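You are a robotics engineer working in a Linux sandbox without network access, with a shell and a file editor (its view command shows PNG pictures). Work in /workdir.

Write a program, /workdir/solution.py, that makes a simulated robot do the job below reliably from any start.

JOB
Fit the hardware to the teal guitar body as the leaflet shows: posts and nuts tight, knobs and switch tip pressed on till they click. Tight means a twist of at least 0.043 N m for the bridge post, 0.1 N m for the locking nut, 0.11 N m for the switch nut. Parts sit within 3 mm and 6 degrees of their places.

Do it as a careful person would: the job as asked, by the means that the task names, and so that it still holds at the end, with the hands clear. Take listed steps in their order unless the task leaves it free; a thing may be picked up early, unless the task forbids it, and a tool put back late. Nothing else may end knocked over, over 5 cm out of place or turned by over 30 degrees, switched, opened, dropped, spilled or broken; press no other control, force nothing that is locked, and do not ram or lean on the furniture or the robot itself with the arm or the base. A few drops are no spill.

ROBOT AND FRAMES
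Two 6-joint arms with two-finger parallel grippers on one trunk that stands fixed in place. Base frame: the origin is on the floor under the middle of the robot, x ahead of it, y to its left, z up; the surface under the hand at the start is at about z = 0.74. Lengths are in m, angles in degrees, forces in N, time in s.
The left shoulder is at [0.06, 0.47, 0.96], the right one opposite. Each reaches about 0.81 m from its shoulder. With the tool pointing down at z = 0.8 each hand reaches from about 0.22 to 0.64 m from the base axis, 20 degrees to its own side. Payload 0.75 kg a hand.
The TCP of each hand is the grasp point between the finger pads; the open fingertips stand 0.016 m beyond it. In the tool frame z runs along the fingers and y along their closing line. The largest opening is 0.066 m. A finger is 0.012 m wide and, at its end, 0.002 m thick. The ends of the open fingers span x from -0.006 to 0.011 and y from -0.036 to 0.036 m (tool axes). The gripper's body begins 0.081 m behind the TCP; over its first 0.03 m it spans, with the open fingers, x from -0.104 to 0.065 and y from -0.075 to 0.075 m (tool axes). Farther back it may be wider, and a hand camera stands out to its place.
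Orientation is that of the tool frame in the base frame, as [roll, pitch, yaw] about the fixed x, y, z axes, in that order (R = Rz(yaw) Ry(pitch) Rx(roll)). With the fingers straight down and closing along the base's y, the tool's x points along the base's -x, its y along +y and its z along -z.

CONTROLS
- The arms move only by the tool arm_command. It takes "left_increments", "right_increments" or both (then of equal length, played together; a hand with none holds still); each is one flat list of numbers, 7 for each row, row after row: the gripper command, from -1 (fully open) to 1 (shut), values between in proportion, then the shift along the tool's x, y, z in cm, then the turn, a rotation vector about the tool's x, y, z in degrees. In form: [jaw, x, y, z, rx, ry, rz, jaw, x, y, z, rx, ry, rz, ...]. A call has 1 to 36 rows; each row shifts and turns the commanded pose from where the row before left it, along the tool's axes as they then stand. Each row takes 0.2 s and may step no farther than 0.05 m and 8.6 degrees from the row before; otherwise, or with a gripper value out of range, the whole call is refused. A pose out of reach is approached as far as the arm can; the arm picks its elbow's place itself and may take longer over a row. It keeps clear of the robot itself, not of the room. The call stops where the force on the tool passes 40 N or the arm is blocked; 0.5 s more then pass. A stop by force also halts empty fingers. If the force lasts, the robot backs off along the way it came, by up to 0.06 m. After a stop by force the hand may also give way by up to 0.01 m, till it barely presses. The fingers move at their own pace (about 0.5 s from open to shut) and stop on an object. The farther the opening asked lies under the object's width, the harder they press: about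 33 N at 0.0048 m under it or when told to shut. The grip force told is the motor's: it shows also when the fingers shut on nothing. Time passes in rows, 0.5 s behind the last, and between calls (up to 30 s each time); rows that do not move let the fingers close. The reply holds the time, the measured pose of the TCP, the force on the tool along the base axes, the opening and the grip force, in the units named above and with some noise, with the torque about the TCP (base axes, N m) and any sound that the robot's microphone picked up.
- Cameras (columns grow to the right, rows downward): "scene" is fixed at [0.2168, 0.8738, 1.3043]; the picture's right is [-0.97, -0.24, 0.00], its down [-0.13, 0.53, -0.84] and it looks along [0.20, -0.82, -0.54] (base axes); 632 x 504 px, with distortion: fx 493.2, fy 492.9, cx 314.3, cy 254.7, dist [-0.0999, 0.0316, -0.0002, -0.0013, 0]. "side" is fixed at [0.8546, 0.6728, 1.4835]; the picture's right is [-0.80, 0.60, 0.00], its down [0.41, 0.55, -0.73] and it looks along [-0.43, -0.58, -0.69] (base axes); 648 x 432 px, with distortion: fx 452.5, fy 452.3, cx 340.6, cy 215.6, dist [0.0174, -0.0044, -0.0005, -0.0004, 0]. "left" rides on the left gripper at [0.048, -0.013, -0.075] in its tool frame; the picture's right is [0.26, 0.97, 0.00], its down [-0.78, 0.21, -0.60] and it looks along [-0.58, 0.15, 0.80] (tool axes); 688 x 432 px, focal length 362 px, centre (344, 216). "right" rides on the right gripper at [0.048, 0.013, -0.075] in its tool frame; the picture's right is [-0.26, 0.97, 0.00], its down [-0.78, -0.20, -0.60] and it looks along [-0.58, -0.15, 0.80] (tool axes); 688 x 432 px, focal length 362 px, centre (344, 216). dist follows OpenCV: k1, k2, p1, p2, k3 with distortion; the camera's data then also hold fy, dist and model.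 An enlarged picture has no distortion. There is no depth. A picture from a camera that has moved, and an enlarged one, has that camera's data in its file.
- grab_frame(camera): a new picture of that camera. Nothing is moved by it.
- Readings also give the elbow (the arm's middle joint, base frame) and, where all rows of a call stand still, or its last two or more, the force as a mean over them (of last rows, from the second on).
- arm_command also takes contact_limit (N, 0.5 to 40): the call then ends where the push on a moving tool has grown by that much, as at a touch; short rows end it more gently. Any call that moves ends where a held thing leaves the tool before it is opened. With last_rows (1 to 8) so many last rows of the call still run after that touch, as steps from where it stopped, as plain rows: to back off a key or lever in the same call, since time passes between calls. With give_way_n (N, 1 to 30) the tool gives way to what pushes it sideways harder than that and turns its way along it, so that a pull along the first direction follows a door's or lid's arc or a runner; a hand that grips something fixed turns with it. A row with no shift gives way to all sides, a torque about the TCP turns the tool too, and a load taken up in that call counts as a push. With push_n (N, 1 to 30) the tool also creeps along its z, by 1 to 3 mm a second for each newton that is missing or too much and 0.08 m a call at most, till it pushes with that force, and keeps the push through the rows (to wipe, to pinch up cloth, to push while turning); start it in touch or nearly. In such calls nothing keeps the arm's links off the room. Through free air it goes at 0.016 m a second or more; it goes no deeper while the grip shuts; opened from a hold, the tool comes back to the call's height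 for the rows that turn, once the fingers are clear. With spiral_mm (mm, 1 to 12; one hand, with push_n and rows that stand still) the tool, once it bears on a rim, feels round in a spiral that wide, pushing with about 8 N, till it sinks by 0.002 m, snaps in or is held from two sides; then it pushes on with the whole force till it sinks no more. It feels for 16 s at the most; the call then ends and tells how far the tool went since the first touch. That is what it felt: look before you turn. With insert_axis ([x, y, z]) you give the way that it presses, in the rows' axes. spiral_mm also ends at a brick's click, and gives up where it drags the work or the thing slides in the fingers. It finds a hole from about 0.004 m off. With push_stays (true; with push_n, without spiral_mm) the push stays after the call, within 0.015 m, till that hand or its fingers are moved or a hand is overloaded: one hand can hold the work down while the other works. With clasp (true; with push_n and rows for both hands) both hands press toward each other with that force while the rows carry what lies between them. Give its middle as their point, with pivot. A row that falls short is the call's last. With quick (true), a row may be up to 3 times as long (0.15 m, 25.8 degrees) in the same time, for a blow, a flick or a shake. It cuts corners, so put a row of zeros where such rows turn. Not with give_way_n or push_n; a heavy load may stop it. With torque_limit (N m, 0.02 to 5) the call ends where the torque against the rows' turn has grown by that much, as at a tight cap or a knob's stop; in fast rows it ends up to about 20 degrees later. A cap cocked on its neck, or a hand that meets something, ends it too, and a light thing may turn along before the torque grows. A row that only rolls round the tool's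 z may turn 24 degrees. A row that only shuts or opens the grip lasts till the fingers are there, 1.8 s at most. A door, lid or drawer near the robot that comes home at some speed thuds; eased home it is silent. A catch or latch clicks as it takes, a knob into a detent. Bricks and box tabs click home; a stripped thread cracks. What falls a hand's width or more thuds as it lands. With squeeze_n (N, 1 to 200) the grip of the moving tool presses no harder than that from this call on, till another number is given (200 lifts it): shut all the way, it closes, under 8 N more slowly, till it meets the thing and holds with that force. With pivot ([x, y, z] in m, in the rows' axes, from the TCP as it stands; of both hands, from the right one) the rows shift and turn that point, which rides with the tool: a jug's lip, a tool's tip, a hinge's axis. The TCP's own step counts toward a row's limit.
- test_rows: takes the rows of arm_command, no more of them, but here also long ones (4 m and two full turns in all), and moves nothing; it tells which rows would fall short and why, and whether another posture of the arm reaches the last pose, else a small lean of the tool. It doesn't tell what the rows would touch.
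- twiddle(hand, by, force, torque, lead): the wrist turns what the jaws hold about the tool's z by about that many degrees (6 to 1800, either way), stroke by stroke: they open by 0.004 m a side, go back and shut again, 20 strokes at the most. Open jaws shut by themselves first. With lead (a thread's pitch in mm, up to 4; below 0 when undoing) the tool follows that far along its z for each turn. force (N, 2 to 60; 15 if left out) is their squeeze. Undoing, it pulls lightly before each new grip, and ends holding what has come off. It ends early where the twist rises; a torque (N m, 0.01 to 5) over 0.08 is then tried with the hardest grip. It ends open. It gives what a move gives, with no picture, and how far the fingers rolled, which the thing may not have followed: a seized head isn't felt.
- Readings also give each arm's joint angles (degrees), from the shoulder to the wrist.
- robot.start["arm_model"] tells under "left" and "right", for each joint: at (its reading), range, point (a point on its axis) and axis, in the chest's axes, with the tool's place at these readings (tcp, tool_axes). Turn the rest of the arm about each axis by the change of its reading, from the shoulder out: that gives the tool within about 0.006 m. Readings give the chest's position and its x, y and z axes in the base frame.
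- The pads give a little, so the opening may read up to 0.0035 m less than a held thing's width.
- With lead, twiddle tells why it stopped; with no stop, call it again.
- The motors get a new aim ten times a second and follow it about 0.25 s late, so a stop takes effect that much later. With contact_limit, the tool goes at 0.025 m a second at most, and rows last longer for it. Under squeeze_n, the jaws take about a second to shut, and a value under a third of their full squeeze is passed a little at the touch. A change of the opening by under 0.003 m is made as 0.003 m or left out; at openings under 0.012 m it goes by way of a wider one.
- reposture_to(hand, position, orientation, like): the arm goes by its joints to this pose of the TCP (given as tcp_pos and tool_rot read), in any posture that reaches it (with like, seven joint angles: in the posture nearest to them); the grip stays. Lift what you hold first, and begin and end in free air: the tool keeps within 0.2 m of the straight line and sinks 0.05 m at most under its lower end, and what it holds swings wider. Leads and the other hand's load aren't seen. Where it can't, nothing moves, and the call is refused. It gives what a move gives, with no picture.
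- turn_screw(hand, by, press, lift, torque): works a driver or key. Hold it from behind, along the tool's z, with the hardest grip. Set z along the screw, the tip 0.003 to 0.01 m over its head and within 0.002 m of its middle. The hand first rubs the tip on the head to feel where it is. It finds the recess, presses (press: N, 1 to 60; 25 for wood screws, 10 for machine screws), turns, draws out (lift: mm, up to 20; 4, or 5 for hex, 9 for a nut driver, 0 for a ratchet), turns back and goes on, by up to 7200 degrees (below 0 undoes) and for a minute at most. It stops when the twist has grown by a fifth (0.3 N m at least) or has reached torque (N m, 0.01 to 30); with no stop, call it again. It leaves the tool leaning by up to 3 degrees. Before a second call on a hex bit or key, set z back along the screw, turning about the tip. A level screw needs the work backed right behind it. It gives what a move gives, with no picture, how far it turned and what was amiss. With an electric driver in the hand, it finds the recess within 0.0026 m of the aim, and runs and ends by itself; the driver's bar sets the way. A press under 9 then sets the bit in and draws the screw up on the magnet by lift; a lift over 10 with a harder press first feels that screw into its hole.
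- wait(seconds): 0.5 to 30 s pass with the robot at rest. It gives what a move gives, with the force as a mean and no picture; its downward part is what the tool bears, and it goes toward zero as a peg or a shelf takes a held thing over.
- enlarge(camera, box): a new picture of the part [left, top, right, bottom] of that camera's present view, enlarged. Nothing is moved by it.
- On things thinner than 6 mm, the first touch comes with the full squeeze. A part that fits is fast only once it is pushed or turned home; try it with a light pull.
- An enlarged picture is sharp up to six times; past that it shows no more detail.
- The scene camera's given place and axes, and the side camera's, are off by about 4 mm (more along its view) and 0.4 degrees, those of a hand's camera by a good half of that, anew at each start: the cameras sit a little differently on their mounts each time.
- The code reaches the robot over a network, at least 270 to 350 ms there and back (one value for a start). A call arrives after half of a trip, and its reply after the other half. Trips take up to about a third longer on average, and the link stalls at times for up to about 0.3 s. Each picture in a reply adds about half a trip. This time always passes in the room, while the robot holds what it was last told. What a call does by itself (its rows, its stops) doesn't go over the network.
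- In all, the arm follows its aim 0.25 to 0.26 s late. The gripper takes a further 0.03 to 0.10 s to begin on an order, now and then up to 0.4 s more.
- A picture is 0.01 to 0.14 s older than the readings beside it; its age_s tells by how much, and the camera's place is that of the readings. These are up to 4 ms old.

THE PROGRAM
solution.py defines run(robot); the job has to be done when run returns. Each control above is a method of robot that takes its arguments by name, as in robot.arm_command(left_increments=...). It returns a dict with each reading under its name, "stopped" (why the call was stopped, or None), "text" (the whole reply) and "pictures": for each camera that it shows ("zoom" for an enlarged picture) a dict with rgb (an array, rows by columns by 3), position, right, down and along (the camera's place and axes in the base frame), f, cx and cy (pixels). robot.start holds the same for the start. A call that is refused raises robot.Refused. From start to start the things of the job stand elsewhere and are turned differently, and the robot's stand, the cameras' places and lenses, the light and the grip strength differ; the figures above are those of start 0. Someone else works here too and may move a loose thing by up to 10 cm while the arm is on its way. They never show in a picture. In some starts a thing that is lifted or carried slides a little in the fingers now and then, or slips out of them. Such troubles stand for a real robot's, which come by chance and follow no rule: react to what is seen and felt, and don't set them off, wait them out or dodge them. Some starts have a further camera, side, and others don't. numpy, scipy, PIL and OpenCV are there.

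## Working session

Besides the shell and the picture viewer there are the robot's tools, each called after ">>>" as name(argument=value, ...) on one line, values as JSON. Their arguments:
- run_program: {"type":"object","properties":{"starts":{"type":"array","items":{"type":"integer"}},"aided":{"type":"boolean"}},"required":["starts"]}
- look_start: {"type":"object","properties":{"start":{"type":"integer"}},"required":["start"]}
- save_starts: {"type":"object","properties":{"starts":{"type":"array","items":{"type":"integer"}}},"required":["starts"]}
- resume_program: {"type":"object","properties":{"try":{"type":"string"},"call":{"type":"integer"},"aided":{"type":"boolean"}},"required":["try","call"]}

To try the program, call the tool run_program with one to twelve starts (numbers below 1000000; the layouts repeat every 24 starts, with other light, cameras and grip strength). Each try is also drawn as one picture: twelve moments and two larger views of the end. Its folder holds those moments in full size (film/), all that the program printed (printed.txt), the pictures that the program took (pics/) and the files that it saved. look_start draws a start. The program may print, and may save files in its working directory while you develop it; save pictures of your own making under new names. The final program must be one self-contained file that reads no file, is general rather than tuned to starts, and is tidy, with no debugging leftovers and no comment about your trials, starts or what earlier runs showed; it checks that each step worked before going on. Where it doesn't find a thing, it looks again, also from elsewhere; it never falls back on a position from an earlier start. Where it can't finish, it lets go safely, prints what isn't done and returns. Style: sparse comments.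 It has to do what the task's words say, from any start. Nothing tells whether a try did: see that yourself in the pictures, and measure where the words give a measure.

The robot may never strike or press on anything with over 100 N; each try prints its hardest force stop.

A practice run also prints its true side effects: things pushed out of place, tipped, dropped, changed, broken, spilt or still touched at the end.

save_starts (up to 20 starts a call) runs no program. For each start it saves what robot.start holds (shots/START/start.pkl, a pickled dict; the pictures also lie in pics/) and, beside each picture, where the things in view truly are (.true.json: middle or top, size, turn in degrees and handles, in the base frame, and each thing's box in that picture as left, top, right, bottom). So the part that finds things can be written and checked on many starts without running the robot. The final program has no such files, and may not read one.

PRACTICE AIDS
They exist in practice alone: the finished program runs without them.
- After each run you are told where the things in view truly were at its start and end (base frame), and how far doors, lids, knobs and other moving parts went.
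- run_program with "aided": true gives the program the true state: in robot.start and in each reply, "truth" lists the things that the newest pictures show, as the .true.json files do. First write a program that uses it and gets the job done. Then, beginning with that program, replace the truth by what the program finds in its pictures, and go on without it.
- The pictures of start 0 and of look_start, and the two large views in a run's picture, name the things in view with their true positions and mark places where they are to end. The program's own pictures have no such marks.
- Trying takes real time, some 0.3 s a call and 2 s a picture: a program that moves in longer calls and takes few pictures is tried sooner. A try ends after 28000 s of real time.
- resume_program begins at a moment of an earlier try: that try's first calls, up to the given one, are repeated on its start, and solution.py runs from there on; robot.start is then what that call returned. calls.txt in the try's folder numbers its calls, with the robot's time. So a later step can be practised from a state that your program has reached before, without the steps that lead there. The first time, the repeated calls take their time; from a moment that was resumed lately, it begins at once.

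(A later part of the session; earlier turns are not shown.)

```bash
cd /workdir; cat src/p1_core.py src/p2_vision.py
```

```text
"""Fits the hardware to the teal guitar body in the order of the leaflet."""
import itertools

import cv2
import numpy as np
from scipy.sparse import coo_matrix
from scipy.sparse.csgraph import connected_components
from scipy.spatial.distance import cdist
from scipy.spatial.transform import Rotation

MM = 0.001
UP = np.array([0., 0., 1.])
JOINTS = [0, 1, 3, 4, 5, 6]
WIDE = 0.066
BENCH = 0.74
rad, deg, norm = np.radians, np.degrees, np.linalg.norm


class Trouble(Exception):
    """A step did not work and may be tried again."""


def require(condition, complaint):
    if not condition:
        raise Trouble(complaint)


# ---------------------------------------------------------------- geometry

def unit(v):
    v = np.asarray(v, float)
    return v / np.maximum(norm(v, axis=-1, keepdims=True), 1e-12)


def turn(v):
    return Rotation.from_rotvec(v).as_matrix()


def rotvec(R):
    return Rotation.from_matrix(R).as_rotvec()


def about(k, angle):
    c, s = np.cos(angle), np.sin(angle)
    i, j = (k + 1) % 3, (k + 2) % 3
    R = np.zeros(np.shape(angle) + (3, 3))
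    R[..., k, k], R[..., i, i], R[..., j, j], R[..., j, i], R[..., i, j] = 1, c, c, s, -s
    return R


def flip(R):
    return np.swapaxes(R, -1, -2)


def apply(R, v):
    return (R @ np.asarray(v, float)[..., None])[..., 0]


def square(M):
    U, _, V = np.linalg.svd(M)
    return U @ V


def heading(a):
    return about(2, rad(a))[..., 0]


def bearing(v):
    return deg(np.arctan2(v[..., 1], v[..., 0]))


def wrap(a):
    return (a + 180) % 360 - 180


def angle_between(a, b):
    return deg(np.arccos(np.clip(np.sum(unit(a) * unit(b), -1), -1, 1)))


def hand_axes(yaw=0., lean=0., roll=0.):
    """Fingers down and swung forward by lean, the camera looking toward the bearing yaw."""
    return about(2, rad(yaw)) @ about(0, rad(roll)) @ about(1, rad(180 - np.asarray(lean, float)))


class Pose:
    def __init__(self, p=(0, 0, 0), R=np.eye(3)):
        self.p, self.R = np.array(p, float), np.array(R, float)

    def __matmul__(self, other):
        if isinstance(other, Pose):
            return Pose(self.p + apply(self.R, other.p), self.R @ other.R)
        return self.p + apply(self.R, other)

    def __add__(self, shift):
        return Pose(self.p + shift, self.R)

    def __getitem__(self, i):
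        shape = np.broadcast_shapes(self.p.shape[:-1], self.R.shape[:-2])
        return Pose(np.broadcast_to(self.p, shape + (3,))[i], np.broadcast_to(self.R, shape + (3, 3))[i])

    @property
    def inv(self):
        return Pose(-apply(flip(self.R), self.p), flip(self.R))

    @property
    def axis(self):
        return self.R[..., 2]

    def turned(self, R, point):
        return Pose(point + apply(R, self.p - point), R @ self.R)


# ---------------------------------------------------------------- pictures

def gradients(rgb):
    gx, gy = (cv2.Sobel(rgb, cv2.CV_32F, *d, scale=1 / 8) for d in ((1, 0), (0, 1)))
    return np.dstack([cv2.transform(a * b, np.full((1, 3), 1 / 3)) for a, b in ((gx, gx), (gx, gy), (gy, gy))])


class Picture:
    copies = {}

    def __init__(self, rgb, f, centre, pose):
        self.rgb, self.f, self.c, self.pose = rgb, f, np.array(centre, float), pose
        self.fingers, self.levels = [], {}

    def project(self, X):
        c = (np.asarray(X) - self.pose.p) @ self.pose.R
        return c[..., :2] / np.maximum(c[..., 2:], 1e-4) * self.f + self.c

    def ray(self, uv):
        uv = (np.asarray(uv, float) - self.c) / self.f
        return np.concatenate([uv, np.ones_like(uv[..., :1])], -1) @ self.pose.R.T

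    def on_level(self, uv, z):
        d = self.ray(uv)
        return self.pose.p + d * (z - self.pose.p[2]) / np.minimum(d[..., 2:], -1e-3)

    def grain(self, X):
        """Size of a pixel at X."""
        return max((X - self.pose.p) @ self.pose.axis, 0.02) / self.f

    def free(self):
        """Mask of what the fingers leave in view."""
        if 'free' not in self.levels:
            mask = np.zeros(self.rgb.shape[:2], np.uint8)
            mask[2:-2, 2:-2] = 1
            for corners in self.fingers:
                uv = np.clip(corners[:, :2] / np.maximum(corners[:, 2:], 5 * MM) * self.f + self.c, -3e4, 3e4)
                cv2.fillConvexPoly(mask, cv2.convexHull(uv.astype(np.int32)), 0)
            self.levels['free'] = mask
        return self.levels['free']

    def sees(self, X):
        uv = np.round(self.project(X)).astype(int)
        h, w = self.rgb.shape[:2]
        return self.free()[np.clip(uv[..., 1], 0, h - 1), np.clip(uv[..., 0], 0, w - 1)] > 0

    def shrunk(self, factor):
        """A smaller copy that carries its colour gradients; the latest copies are kept."""
        key = self, max(0, int(round(2 * np.log2(factor))))
        small = self.copies.pop(key, None)
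        if small is None:
            s = 2 ** (-key[1] / 2)
            whole = max(1, int(0.5 / s))
            rows, columns = np.array(self.rgb.shape[:2]) // whole
            coarse = cv2.resize(self.rgb[:rows * whole, :columns * whole].astype(np.float32), (columns, rows), interpolation=cv2.INTER_AREA)
            blurred, shift = cv2.GaussianBlur(coarse, (0, 0), 0.8 / s / whole), s * (whole - 1) / 2
            frame, size = np.array([[s * whole, 0, shift], [0, s * whole, shift]]), (int(self.rgb.shape[1] * s), int(self.rgb.shape[0] * s))
            small = Picture(cv2.warpAffine(blurred, frame, size, borderMode=cv2.BORDER_REPLICATE), self.f * s, self.c * s, None)
            small.fingers, small.tensor = self.fingers, gradients(small.rgb)
            while sum(p.rgb.size for p in self.copies.values()) > 3e6 or len(self.copies) > 60:
                del self.copies[next(iter(self.copies))]
        small.pose, self.copies[key] = self.pose, small
        return small


# ---------------------------------------------------------------- arms

class Arm:
    LOW = rad([-120, -60, 22, -140, 12, -169])
    HIGH = rad([120, 70.5, 150, 140, 122, 169])
    STIFFNESS = np.array([245, 245, 245, 120, 140, 10])

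    def __init__(self, bot, side):
        self.bot, self.side, self.sign = bot, side, 1 if side == 'right' else -1
        start = bot.robot.start
        model = start['arm_model'][side]
        points, q = np.array(model['point']), rad(model['at'])[JOINTS]
        self.shoulder = points[1] + start['chest position']
        upper = points[3] - points[1]
        self.links = norm(upper), norm(points[5] - points[3]), norm(model['tcp'] - points[5])
        self.crank = np.arctan2(upper @ heading(deg(self.sign * q[0])), upper[2]) - q[1]
        tool = Pose(np.add(model['tcp'], start['chest position']), square(np.array(model['tool_axes']).T))
        self.lens = tool.inv @ camera_pose(start['pictures'][side])
        self.offset, self.mount = np.zeros(6), np.zeros(6)
        self.jaw, self.held = -1., None
        self.read(start)
        self.aim, self.bias = self.q.copy(), np.zeros((2, 6))

    def skeleton(self, q):
        swing = about(2, self.sign * q[..., 0])
        elbow = self.shoulder + self.links[0] * (swing @ about(1, q[..., 1] + self.crank))[..., 2]
        R = swing @ about(1, q[..., 1] + q[..., 2])
        wrist = elbow + self.links[1] * R[..., 2]
        R = R @ about(2, self.sign * q[..., 3]) @ about(1, q[..., 4]) @ about(2, self.sign * q[..., 5])
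        return elbow, wrist, Pose(wrist + self.links[2] * R[..., 2], R)

    def forward(self, q):
        return self.skeleton(np.asarray(q))[2]

    def inverse(self, pose):
        a, b, c = self.links
        w = pose.p - c * pose.axis - self.shoulder
        swing, d = np.arctan2(w[..., 1], w[..., 0]), norm(w, axis=-1)
        bend = np.arccos(np.clip((d * d - a * a - b * b) / (2 * a * b), -1, 1))
        lift = np.arccos(w[..., 2] / d) - np.arctan2(b * np.sin(bend), a + b * np.cos(bend))
        M = flip(about(2, swing) @ about(1, lift + bend)) @ pose.R
        return np.stack([self.sign * swing, lift - self.crank, bend + self.crank,
                         self.sign * np.arctan2(M[..., 1, 2], M[..., 0, 2]), np.arccos(np.clip(M[..., 2, 2], -1, 1)),
                         self.sign * np.arctan2(M[..., 2, 1], -M[..., 2, 0])], -1)

    def tool(self, q=None):
        """Where the tool truly is at these readings."""
        return self.forward((self.q if q is None else q) + self.offset)

    def solve(self, pose):
        return self.inverse(pose) - self.offset

    def reach(self, pose):
        """Like solve, but leans the tool about its fingertips by as much as keeps the elbow bent."""
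        a, b, c = self.links
        for _ in range(3):
            wrist = pose.p - c * pose.axis - self.shoulder
            hinge = np.cross(pose.axis, unit(wrist))
            excess = norm(wrist, axis=-1, keepdims=True) - norm([a + b * np.cos(rad(26) - self.crank), b * np.sin(rad(26) - self.crank)])
            pose = pose.turned(turn(unit(hinge) * np.clip(excess / (c + PAD[2]), 0, 0.1)), pose @ PAD)
        return np.clip(self.solve(pose), self.LOW - rad(4), self.HIGH - rad(1))

    def room(self, q):
        """Degrees to the nearest joint limit, or about so many to where the wrist would meet the trunk."""
        reach = self.links[0] * np.sin(q[..., 1:2] + self.crank) + self.links[1] * np.sin(q[..., 1:2] + q[..., 2:3])
        wrist = self.shoulder + reach * heading(deg(self.sign * q[..., 0]))
        return np.minimum(deg(np.minimum(q - self.LOW, self.HIGH - q).min(-1)), 500 * (norm(wrist[..., :2], axis=-1) - 0.18))

    def eye(self):
        return Pose(self.lens.p + self.mount[:3], turn(self.mount[3:]) @ self.lens.R)

    def jacobian(self, q):
        here, there = self.forward(q), self.forward(q + 1e-5 * np.eye(6))
        return np.c_[there.p - here.p, rotvec(there.R @ here.R.T)].T / 1e-5

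    def leverage(self, q, point):
        """How each joint moves a point of the tool."""
        J = self.jacobian(q + self.offset)
        return J[:3] + np.cross(J[3:].T, self.tool(q).R @ point).T

    def read(self, reply):
        s = self.side
        q = rad(reply[s + '_joint angles'])[JOINTS]
        pose = self.forward(q)
        seen = Rotation.from_euler('xyz', reply[s + '_tool_rot'], degrees=True).as_matrix()
        weight = np.array([8, 8, 8, 1, 1, 1.])
        miss = np.r_[reply[s + '_tcp_pos'] - pose.p, rotvec(seen @ pose.R.T)]
        A = np.vstack([self.jacobian(q) * weight[:, None], np.eye(6)])
        self.q = q + np.linalg.lstsq(A, np.r_[miss * weight, np.zeros(6)], rcond=None)[0]
        self.opening, self.squeeze = reply[s + '_opening'], reply[s + '_grip_force']
        self.force = np.array(reply.get(s + '_mean force', reply[s + '_contact_force']))
        self.torque = np.array(reply[s + '_torque'])

    def rows(self, path):
        """Tool increments along a list of joint aims; a number in the list sets the jaw's opening."""
        rows = []
        for q in path:
            if np.ndim(q) == 0:
                self.jaw = float(np.clip(1 - 2 * q / WIDE, -1, 1))
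                continue
            n = 1
            while True:
                poses = self.forward(np.linspace(self.aim, q, n + 1))
                steps = poses[:-1].inv @ poses[1:]
                if norm(steps.p, axis=1).max() < 0.049 and deg(norm(rotvec(steps.R), axis=1)).max() < 8.5:
                    break
                n += 1
            rows += np.c_[np.full(n, self.jaw), steps.p * 100, deg(rotvec(steps.R))].tolist()
            self.aim = np.array(q)
        return rows

    def play(self, path, **options):
        rows = self.rows(path)
        for i in range(0, len(rows), 36):
            reply = self.bot.call('arm_command', **{self.side + '_increments': np.ravel(rows[i:i + 36]).tolist()}, **options)
            if reply['stopped'] or self.side + ' hand out of reach' in reply['text']:
                self.jaw = rows[i:i + 36][-1][0]
                self.reset()
                break
        return reply

    def relax(self):
        """Takes the aim back, so that it just holds the arm where it is."""
        self.play([self.q + self.lags(self.q).mean(0)])

    def reset(self):
        """Like relax, by an absolute pose: the robot's aim drifts away from the sum of many increments."""
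        self.bias = 0 * self.bias
        self.aim = self.q + self.lags(self.q).mean(0)
        pose = self.forward(self.aim)
        try:
            self.bot.call('reposture_to', hand=self.side, position=pose.p.tolist(), like=np.insert(deg(self.aim), 2, 0).tolist(),
                          orientation=Rotation.from_matrix(pose.R).as_euler('xyz', degrees=True).tolist())
        except self.bot.robot.Refused as refusal:
            print(refusal)

    def lags(self, q):
        """How far each joint's aim must lead to turn it down and to turn it up, for sag and friction."""
        reach = norm((self.skeleton(q)[1] - self.shoulder)[:2])
        sag = rad([0, -0.32 - 1.9 * reach, -0.55, 0, -0.12, 0])
        friction = rad([0.25, 0.42 + 0.85 * reach, 0.42, 0.14, 0.1, 0.33])
        return np.array([sag - friction, sag + friction]) + self.bias

    def strain(self):
        """How far the aim lies beyond the tool, more than sag and friction account for."""
        lead = self.aim - self.q
        return self.jacobian(self.q)[:3] @ (lead - np.clip(lead, *self.lags(self.q)))

    def learn(self, before, gain):
        moved = np.array([self.q - before < -rad(0.08), self.q - before > rad(0.08)])
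        miss = np.clip(self.aim - self.q - self.lags(self.q), -rad(0.5), rad(0.5)) * moved
        self.bias = self.bias + gain * (0.6 * miss + 0.4 * miss.sum(0))

    def move(self, goals, gain=0., rest=1, push=0.):
        """Goes through joint goals, aiming ahead of each and pushing straight down by push; a number among them sets the jaw's opening."""
        path, before, last, lead = [], self.q, self.q, self.aim - self.q
        for goal in goals:
            if np.ndim(goal):
                down, up = self.lags(goal)
                lead = np.where(abs(goal - last) < rad(0.03), np.clip(lead, down, up), np.where(goal > last, up, down))
                before, last, goal = last, goal, goal + lead - (push and push * self.leverage(goal, PAD)[2] / self.STIFFNESS)
            path.append(goal)
        reply = self.play(path + path[-1:] * rest)
        if not reply['stopped']:
            self.learn(self.q - (last - before) * 3, gain)
        return reply

    def nudge(self, point, shift, way, gain=0.5, give=1.5 * MM):
        """Shifts a point of the tool without turning the aim, which keeps the robot's own solver steady.

        The three big joints are aimed through their dead bands; along way the point may miss by about give."""
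        J = self.jacobian(self.aim)
        follow = np.vstack([np.eye(3), -np.linalg.solve(J[3:, 3:], J[3:, :3])])
        J = self.leverage(self.q, point)
        weight = (np.eye(3) - np.outer(way, way)) / (0.3 * MM) + np.outer(way, way) / give
        down, up = self.lags(self.q)[:, :3]
        lead = np.clip((self.aim - self.q)[:3], down, up)
        steps, best = np.arange(-60, 61) / 60 * (rad(2.2) + 4 * norm(shift)), np.zeros(3)
< truncated 39 characters >, [1, 2]):
            aims = np.tile(best, (len(steps) ** len(joints), 1))
            aims[:, joints] = np.stack(np.meshgrid(*[steps] * len(joints)), -1).reshape(-1, len(joints))
            dq = aims @ follow.T
            dq[:, :3] = lead + aims - np.clip(lead + aims, down, up)
            doubt = (aims - dq[:, :3]) / (up - down) * (0.3 + 1.2 * (dq[:, :3] != 0))
            best = aims[(np.sum(((dq @ J.T - shift) @ weight) ** 2, 1) + np.sum(doubt ** 2 * (0.5, 4, 1.5), 1)).argmin()]
        if best.any():
            before, aim = self.q, self.inverse(Pose(self.forward(self.aim + follow @ best).p, self.forward(self.aim).R))
            require(not self.play(np.linspace(self.aim, aim, 3 + int(norm(shift) / (3 * MM)))[1:])['stopped'], 'the hand was stopped')
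            self.learn(before, gain)

    def grip(self, opening, **options):
        return self.play([opening, self.aim], **options)

    def look(self, at=None, half=0., at_load=False):
        """A picture from the hand camera, enlarged to half a height of half round the point at."""
        if at is None:
            data = self.bot.call('grab_frame', camera=self.side)['pictures'][self.side]
        else:
            c = (self.tool() @ self.eye()).inv @ at
            c[2] = max(c[2], 0.03)
            h = np.clip(half * 362 / c[2], 36, 215)
            w = h * 688 / 432
            u, v = np.clip(344 + 362 * c[0] / c[2], w, 688 - w), np.clip(216 + 362 * c[1] / c[2], h, 432 - h)
            box = [float(x) for x in (u - w, v - h, u + w, v + h)]
            data = self.bot.call('enlarge', camera=self.side, box=box)['pictures']['zoom']
        self.q = self.inverse(camera_pose(data) @ self.lens.inv)
        picture = Picture(data['rgb'], data['f'], (data['cx'] - 0.5, data['cy'] - 0.5), None)
        picture.arm, picture.q, picture.opening, picture.fingers = self, self.q.copy(), self.opening, self.masks(not at_load)
        return self.place_picture(picture)

    def place_picture(self, picture):
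        picture.tool = self.tool(picture.q)
        picture.pose = picture.tool @ self.eye()
        return picture

    def masks(self, load=True):
        """Corners of what stands in the camera's view, in its frame."""
        return [self.eye().inv @ corners for corners in finger_hulls(self.opening) + self.load() * load]

    def load(self):
        return [self.held.grip @ self.held.kind.shape.corners] if self.held else []


def camera_pose(data):
    return Pose(data['position'], square(np.array([data['right'], data['down'], data['along']]).T))


class Bot:
    def __init__(self, robot):
        self.robot, self.calls, self.clicks = robot, 0, 0
        self.left, self.right = self.arms = Arm(self, 'left'), Arm(self, 'right')

    def call(self, name, **arguments):
        reply = getattr(self.robot, name)(**arguments)
        self.calls += 1
        self.clicks += any(sound in reply.get('text', '').partition('heard')[2] for sound in ('snap', 'click'))
        if 'clock' in reply:
            for arm in self.arms:
                arm.read(reply)
        return reply

    def nearer(self, X):
        return min(self.arms, key=lambda arm: norm(X - arm.shoulder))


# ---------------------------------------------------------------- edge models

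class Turned:
    """A solid of revolution, from its outline of (radius, height) in mm, walked with the inside on the left."""

    def __init__(self, outline, faint=()):
        self.outline = np.array(outline, float) * MM
        self.faint, self.cache = faint, {}
        self.radius, self.height = self.outline.max(0)
        self.solid = np.zeros((600, 250), np.uint8)
        cv2.fillPoly(self.solid, [np.round(self.outline * 1e4 + [10, 100]).astype(np.int32)], 1)
        self.solid[:, :11] = self.solid[:, 11:12]
        self.solid = cv2.erode(self.solid, np.ones((3, 3), np.uint8))
        r, z = resample(self.outline, 0.7 * MM)[0].T
        self.cloud = np.vstack([circle(0, 0, z, r, 8 + int(9000 * r)) for r, z in zip(r, z)])
        self.corners = np.vstack([circle(0, 0, z, r, 12) for r, z in cv2.convexHull(np.float32(self.outline))[:, 0] if r > 0])

    def edges(self, eye, step):
        """Points and tangents of the creases and silhouettes that show from eye."""
        eye = eye - UP * self.height / 2
        key = tilt, far, step = 4 * round(deg(np.arctan2(np.hypot(*eye[:2]), eye[2])) / 4), round(np.log2(norm(eye))), step
        if key not in self.cache:
            self.cache[key] = self.trace(about(1, rad(tilt)) @ UP * 2. ** far + UP * self.height / 2, step)
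        return self.cache[key] @ about(2, -np.arctan2(eye[1], eye[0]))

    def trace(self, eye, step):
        points, tangents = [], []
        for i, ((r, z), (r1, z1)) in enumerate(zip(self.outline, np.roll(self.outline, -1, 0))):
            if r > 0 and i not in self.faint:
                a = np.linspace(0, 2 * np.pi, max(8, int(2 * np.pi * r / step)), endpoint=False)
                points.append(np.c_[r * np.cos(a), r * np.sin(a), np.full(len(a), z)])
                tangents.append(np.c_[-np.sin(a), np.cos(a), 0 * a])
            if z1 - z > 0.9 * MM and r > 0:
                c = (r + (r1 - r) / (z1 - z) * (eye[2] - z)) / max(norm(eye[:2]), 1e-6)
                n = max(1, int(np.hypot(r1 - r, z1 - z) / step))
                for side in (-1, 1) if abs(c) < 1 else ():
                    out = heading(bearing(eye) + side * deg(np.arccos(c)))
                    foot, along = out * r + UP * z, out * (r1 - r) + UP * (z1 - z)
                    points.append(foot + along * (np.arange(n)[:, None] + 0.5) / n)
                    tangents.append(np.tile(unit(along), (n, 1)))
        edges = np.array([np.vstack(points), np.vstack(tangents)])
        return edges[:, ~self.hides(edges[0], eye)]

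    def hides(self, points, eye):
        march = np.r_[0.2, 0.4, 0.7, np.arange(1, 36, 0.7)] * MM
        X = points[:, None] + unit(eye - points)[:, None] * march[:, None]
        r = np.clip(np.hypot(X[..., 0], X[..., 1]) * 1e4 + 10.5, 0, 249).astype(int)
        return self.solid[np.clip(X[..., 2] * 1e4 + 100.5, 0, 599).astype(int), r].any(1)


class Drawn:
    """Closed curves that show from above, in mm; walls are counter-clockwise curves that show where they face the eye."""

    def __init__(self, *curves, walls=()):
        self.curves, self.walls, self.cache = curves, walls, {}

    def edges(self, eye, step):
        if step not in self.cache:
            found = [(*resample(np.array(c) * MM, step), i >= len(self.curves)) for i, c in enumerate([*self.curves, *self.walls])]
            self.cache[step] = [np.concatenate(a) for a in zip(*[(p, t, np.full(len(p), wall)) for p, t, wall in found])]
        points, tangents, wall = self.cache[step]
        seen = ~wall | (np.sum(np.cross(tangents, UP) * unit(eye - points), 1) > 0.1)
        return points[seen], tangents[seen]


class Flat(Drawn):
    """A flat part: its outline at the top, further tiers of its body, and other curves that show on it."""

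    def __init__(self, outline, *marks, tiers=(), walls=()):
        super().__init__(outline, *tiers, *marks, walls=walls)
        tops = [np.array(c) * MM for c in (outline, *tiers)]
        self.radius, self.height = norm(tops[0][:, :2], axis=1).max(), tops[-1][0, 2]
        self.cloud = np.vstack([filled(c) for c in tops])
        rim = resample(tops[0], 6 * MM)[0]
        self.corners = np.vstack([rim, rim * (1, 1, 0), *tops[1:]])


class Group:
    """Shapes at their places, in mm."""

    def __init__(self, *members):
        self.members = [(shape, np.array(at, float) * MM) for shape, at in members]

    def edges(self, eye, step):
        found = []
        for shape, at in self.members:
            points, tangents = shape.edges(eye - at, step)
            edges = np.c_[points + at, tangents]
            for other, there in self.members:
                if isinstance(other, Turned) and there is not at and norm((there - at)[:2]) < 10 * MM:
                    edges = edges[~other.hides(edges[:, :3] - there, eye - there)]
            found.append(edges)
        return np.split(np.vstack(found), 2, 1)


class Above:
    """What shows of a shape above a height in mm."""

    def __init__(self, shape, z):
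        self.shape, self.z = shape, z * MM

    def edges(self, eye, step):
        edges = np.array(self.shape.edges(eye, step))
        return edges[:, edges[0, :, 2] > self.z]


def resample(curve, step):
    """Evenly spaced points and tangents of a closed curve."""
    closed = np.vstack([curve, curve[:1]])
    run = np.r_[0, np.cumsum(norm(np.diff(closed, axis=0), axis=1))]
    n = max(6, int(run[-1] / step))
    s = (np.arange(n) + 0.5) * run[-1] / n
    i = np.searchsorted(run, s) - 1
    along = unit(closed[i + 1] - closed[i])
    return closed[i] + along * (s - run[i])[:, None], along


def filled(curve, step=0.7 * MM):
    """Points that cover the inside of a level curve."""
    low = curve.min(0)
    cells = np.round((curve - low)[:, 1::-1] / step).astype(np.int32)
    inside = np.argwhere(cv2.fillPoly(np.zeros(cells.max(0)[::-1] + 1, np.uint8), [cells], 1))
    return low + np.c_[inside, 0 * inside[:, 0]] * step


def level(points, z):
    return np.c_[np.array(points, float)[:, :2], np.full(len(points), z)]


def circle(x, y, z, r, n=32):
    a = np.linspace(0, 2 * np.pi, n, endpoint=False)
    return np.c_[x + r * np.cos(a), y + r * np.sin(a), 0 * a + z]


def oblong(x, y, z, length, width, corner):
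    a = rad(np.arange(4)[:, None] * 90 + np.linspace(0, 90, 9)).ravel()
    sx, sy = np.repeat([1, -1, -1, 1], 9), np.repeat([1, 1, -1, -1], 9)
    points = np.c_[x + sx * (length / 2 - corner) + corner * np.cos(a), y + sy * (width / 2 - corner) + corner * np.sin(a), 0 * a + z]
    return points[norm(points - np.roll(points, 1, 0), axis=1) > 1e-6]


# ---------------------------------------------------------------- fitting

def edge_strength(tensor, nx, ny):
    across = tensor[..., 0] * nx * nx + 2 * tensor[..., 1] * nx * ny + tensor[..., 2] * ny * ny
    along = tensor[..., 0] + tensor[..., 2] - across
    return np.maximum(np.sqrt(np.maximum(across, 0)) - 1.5 * np.sqrt(np.maximum(along, 0)), 0)


def saturate(strength):
    return strength ** 2 / (strength ** 2 + 5.)


def outline_in(picture, shape, pose, step):
    """The model's edge points in the room and in the picture, with their normals there."""
    points, tangents = shape.edges(pose.inv @ picture.pose.p, step)
    X = pose @ points
    uv = picture.project(X)
    t = unit(picture.project(X + tangents @ pose.R.T * 1e-4) - uv)
    return X, uv, np.c_[t[:, 1], -t[:, 0]]


def probe(picture, shape, pose, slack, step, within=1.):
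    """Seeks the nearest picture edge across each model edge; gives its distance and how well it matches."""
    small = picture.shrunk(slack / 1.6 / picture.grain(pose.p))
    X, uv, n = outline_in(small, shape, pose, step)
    seen = small.sees(X) & (norm(X - picture.pose.p, axis=1) < within)
    X, uv, n = X[seen], uv[seen], n[seen]
    if len(X) < 6:
        return None
    grain = (X - small.pose.p) @ small.pose.axis / small.f
    spread = max(slack / np.median(grain), 0.7)
    offsets = np.linspace(-3, 3, 19) * spread
    taps = (uv[:, None] + n[:, None] * offsets[:, None]).astype(np.float32)
    s = edge_strength(cv2.remap(small.tensor, taps, None, cv2.INTER_LINEAR), n[:, :1], n[:, 1:])
    a, b, c = s[:, :-2], s[:, 1:-1], s[:, 2:]
    d = offsets[1:-1] + spread / 3 * np.clip(0.5 * (a - c) / np.minimum(a - 2 * b + c, -1e-6), -0.5, 0.5)
    match = saturate(b) * ((b >= a) & (b >= c)) * np.exp(-0.5 * (d / spread) ** 2)
    i = np.arange(len(X)), match.argmax(1)
    across = n @ small.pose.R[:, :2].T
    rays = X - small.pose.p
    slope = across - small.pose.axis * (np.sum(across * rays, 1) / (rays @ small.pose.axis))[:, None]
    return X, slope, d[i] * grain, match[i], seen.mean()


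def freedom(*ways):
    """Rows of (shift, turn) that a fit may use, each scaled to one standard deviation."""
    return np.array([np.r_[way * size, 0, 0, 0] if kind == 'shift' else np.r_[0, 0, 0, way * rad(size)]
                     for kind, way, size in ((k, np.array(w, float), s) for k, w, s in ways)])


def level_freedom(shift=0.01, height=0., yaw=0.):
    return freedom(('shift', (1, 0, 0), shift), ('shift', (0, 1, 0), shift), ('shift', UP, height), ('turn', UP, yaw))


def fit(pictures, shape, pose, ways, slacks=(0.8, 0.5, 0.3, 0.2, 0.15), step=0.6 * MM, pivot=None):
    """Refines a pose against the pictures; gives it with the share of its edges that match and that show."""
    start, x = pose, np.zeros(len(ways))
    pivot = start.p if pivot is None else pivot
    for slack in [*slacks, slacks[-1]]:
        found = [f for f in (probe(p, shape, pose, slack * MM, step) for p in pictures) if f]
        if not found:
            return start, 0., 0.
        X, slope, d, match = (np.concatenate([f[k] for f in found]) for k in range(4))
        A = np.c_[slope, np.cross(X - pivot - (x @ ways)[:3], slope)] @ ways.T
        dx = np.zeros(len(ways))
        for _ in range(3):
            w = match / (1 + ((d - A @ dx) / (0.6 * slack * MM)) ** 2) / (2 * slack * MM) ** 2
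            dx = np.linalg.solve(A.T * w @ A + np.eye(len(ways)), A.T @ (w * d) - x)
        x += dx
        move = x @ ways
        pose = start.turned(turn(move[3:]), pivot) + move[:3]
    return pose, float(match.mean()), float(np.mean([f[4] for f in found]))


def responses(small):
    """For twelve directions, how much more of an edge each pixel shows than its surroundings."""
    if 'responses' not in small.levels:
        maps = np.float32([saturate(edge_strength(small.tensor, np.cos(a), np.sin(a))) for a in np.arange(12) * np.pi / 12])
        maps = np.where(small.free() > 0, maps - cv2.blur(maps.mean(0), (7, 7)), np.float32(0.12))
        small.levels['responses'] = np.pad(maps, ((0, 0), (100, 100), (100, 100)), constant_values=0.05)
    return small.levels['responses']


def scores(small, uv, normals, r):
    """The summed response under these edge pixels, for each shift of up to r pixels."""
    windows = np.lib.stride_tricks.sliding_window_view(responses(small), (2 * r + 1,) * 2, (1, 2))
    u, v = np.clip(np.round(uv).astype(int) + 100 - r, 0, np.array(windows.shape[2:0:-1]) - 1).T
    return windows[np.round(np.arctan2(normals[:, 1], normals[:, 0]) * 12 / np.pi).astype(int) % 12, v, u].sum(0)


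def slide(picture, shape, pose, reach, grain=0.45 * MM, step=1. * MM):
    """Slides the model's picture about by up to reach; gives the best score and the pose on the same level."""
    small = picture.shrunk(grain / picture.grain(pose.p))
    X, uv, n = outline_in(small, shape, pose, step)
    r = int(min(reach / small.grain(pose.p), 48)) + 1
    _, best, _, at = cv2.minMaxLoc(scores(small, uv, n, r))
    middle = X.mean(0)
    moved = small.on_level(small.project(middle) + at - r, middle[2])
    return best / len(X), pose + (moved - middle)
```

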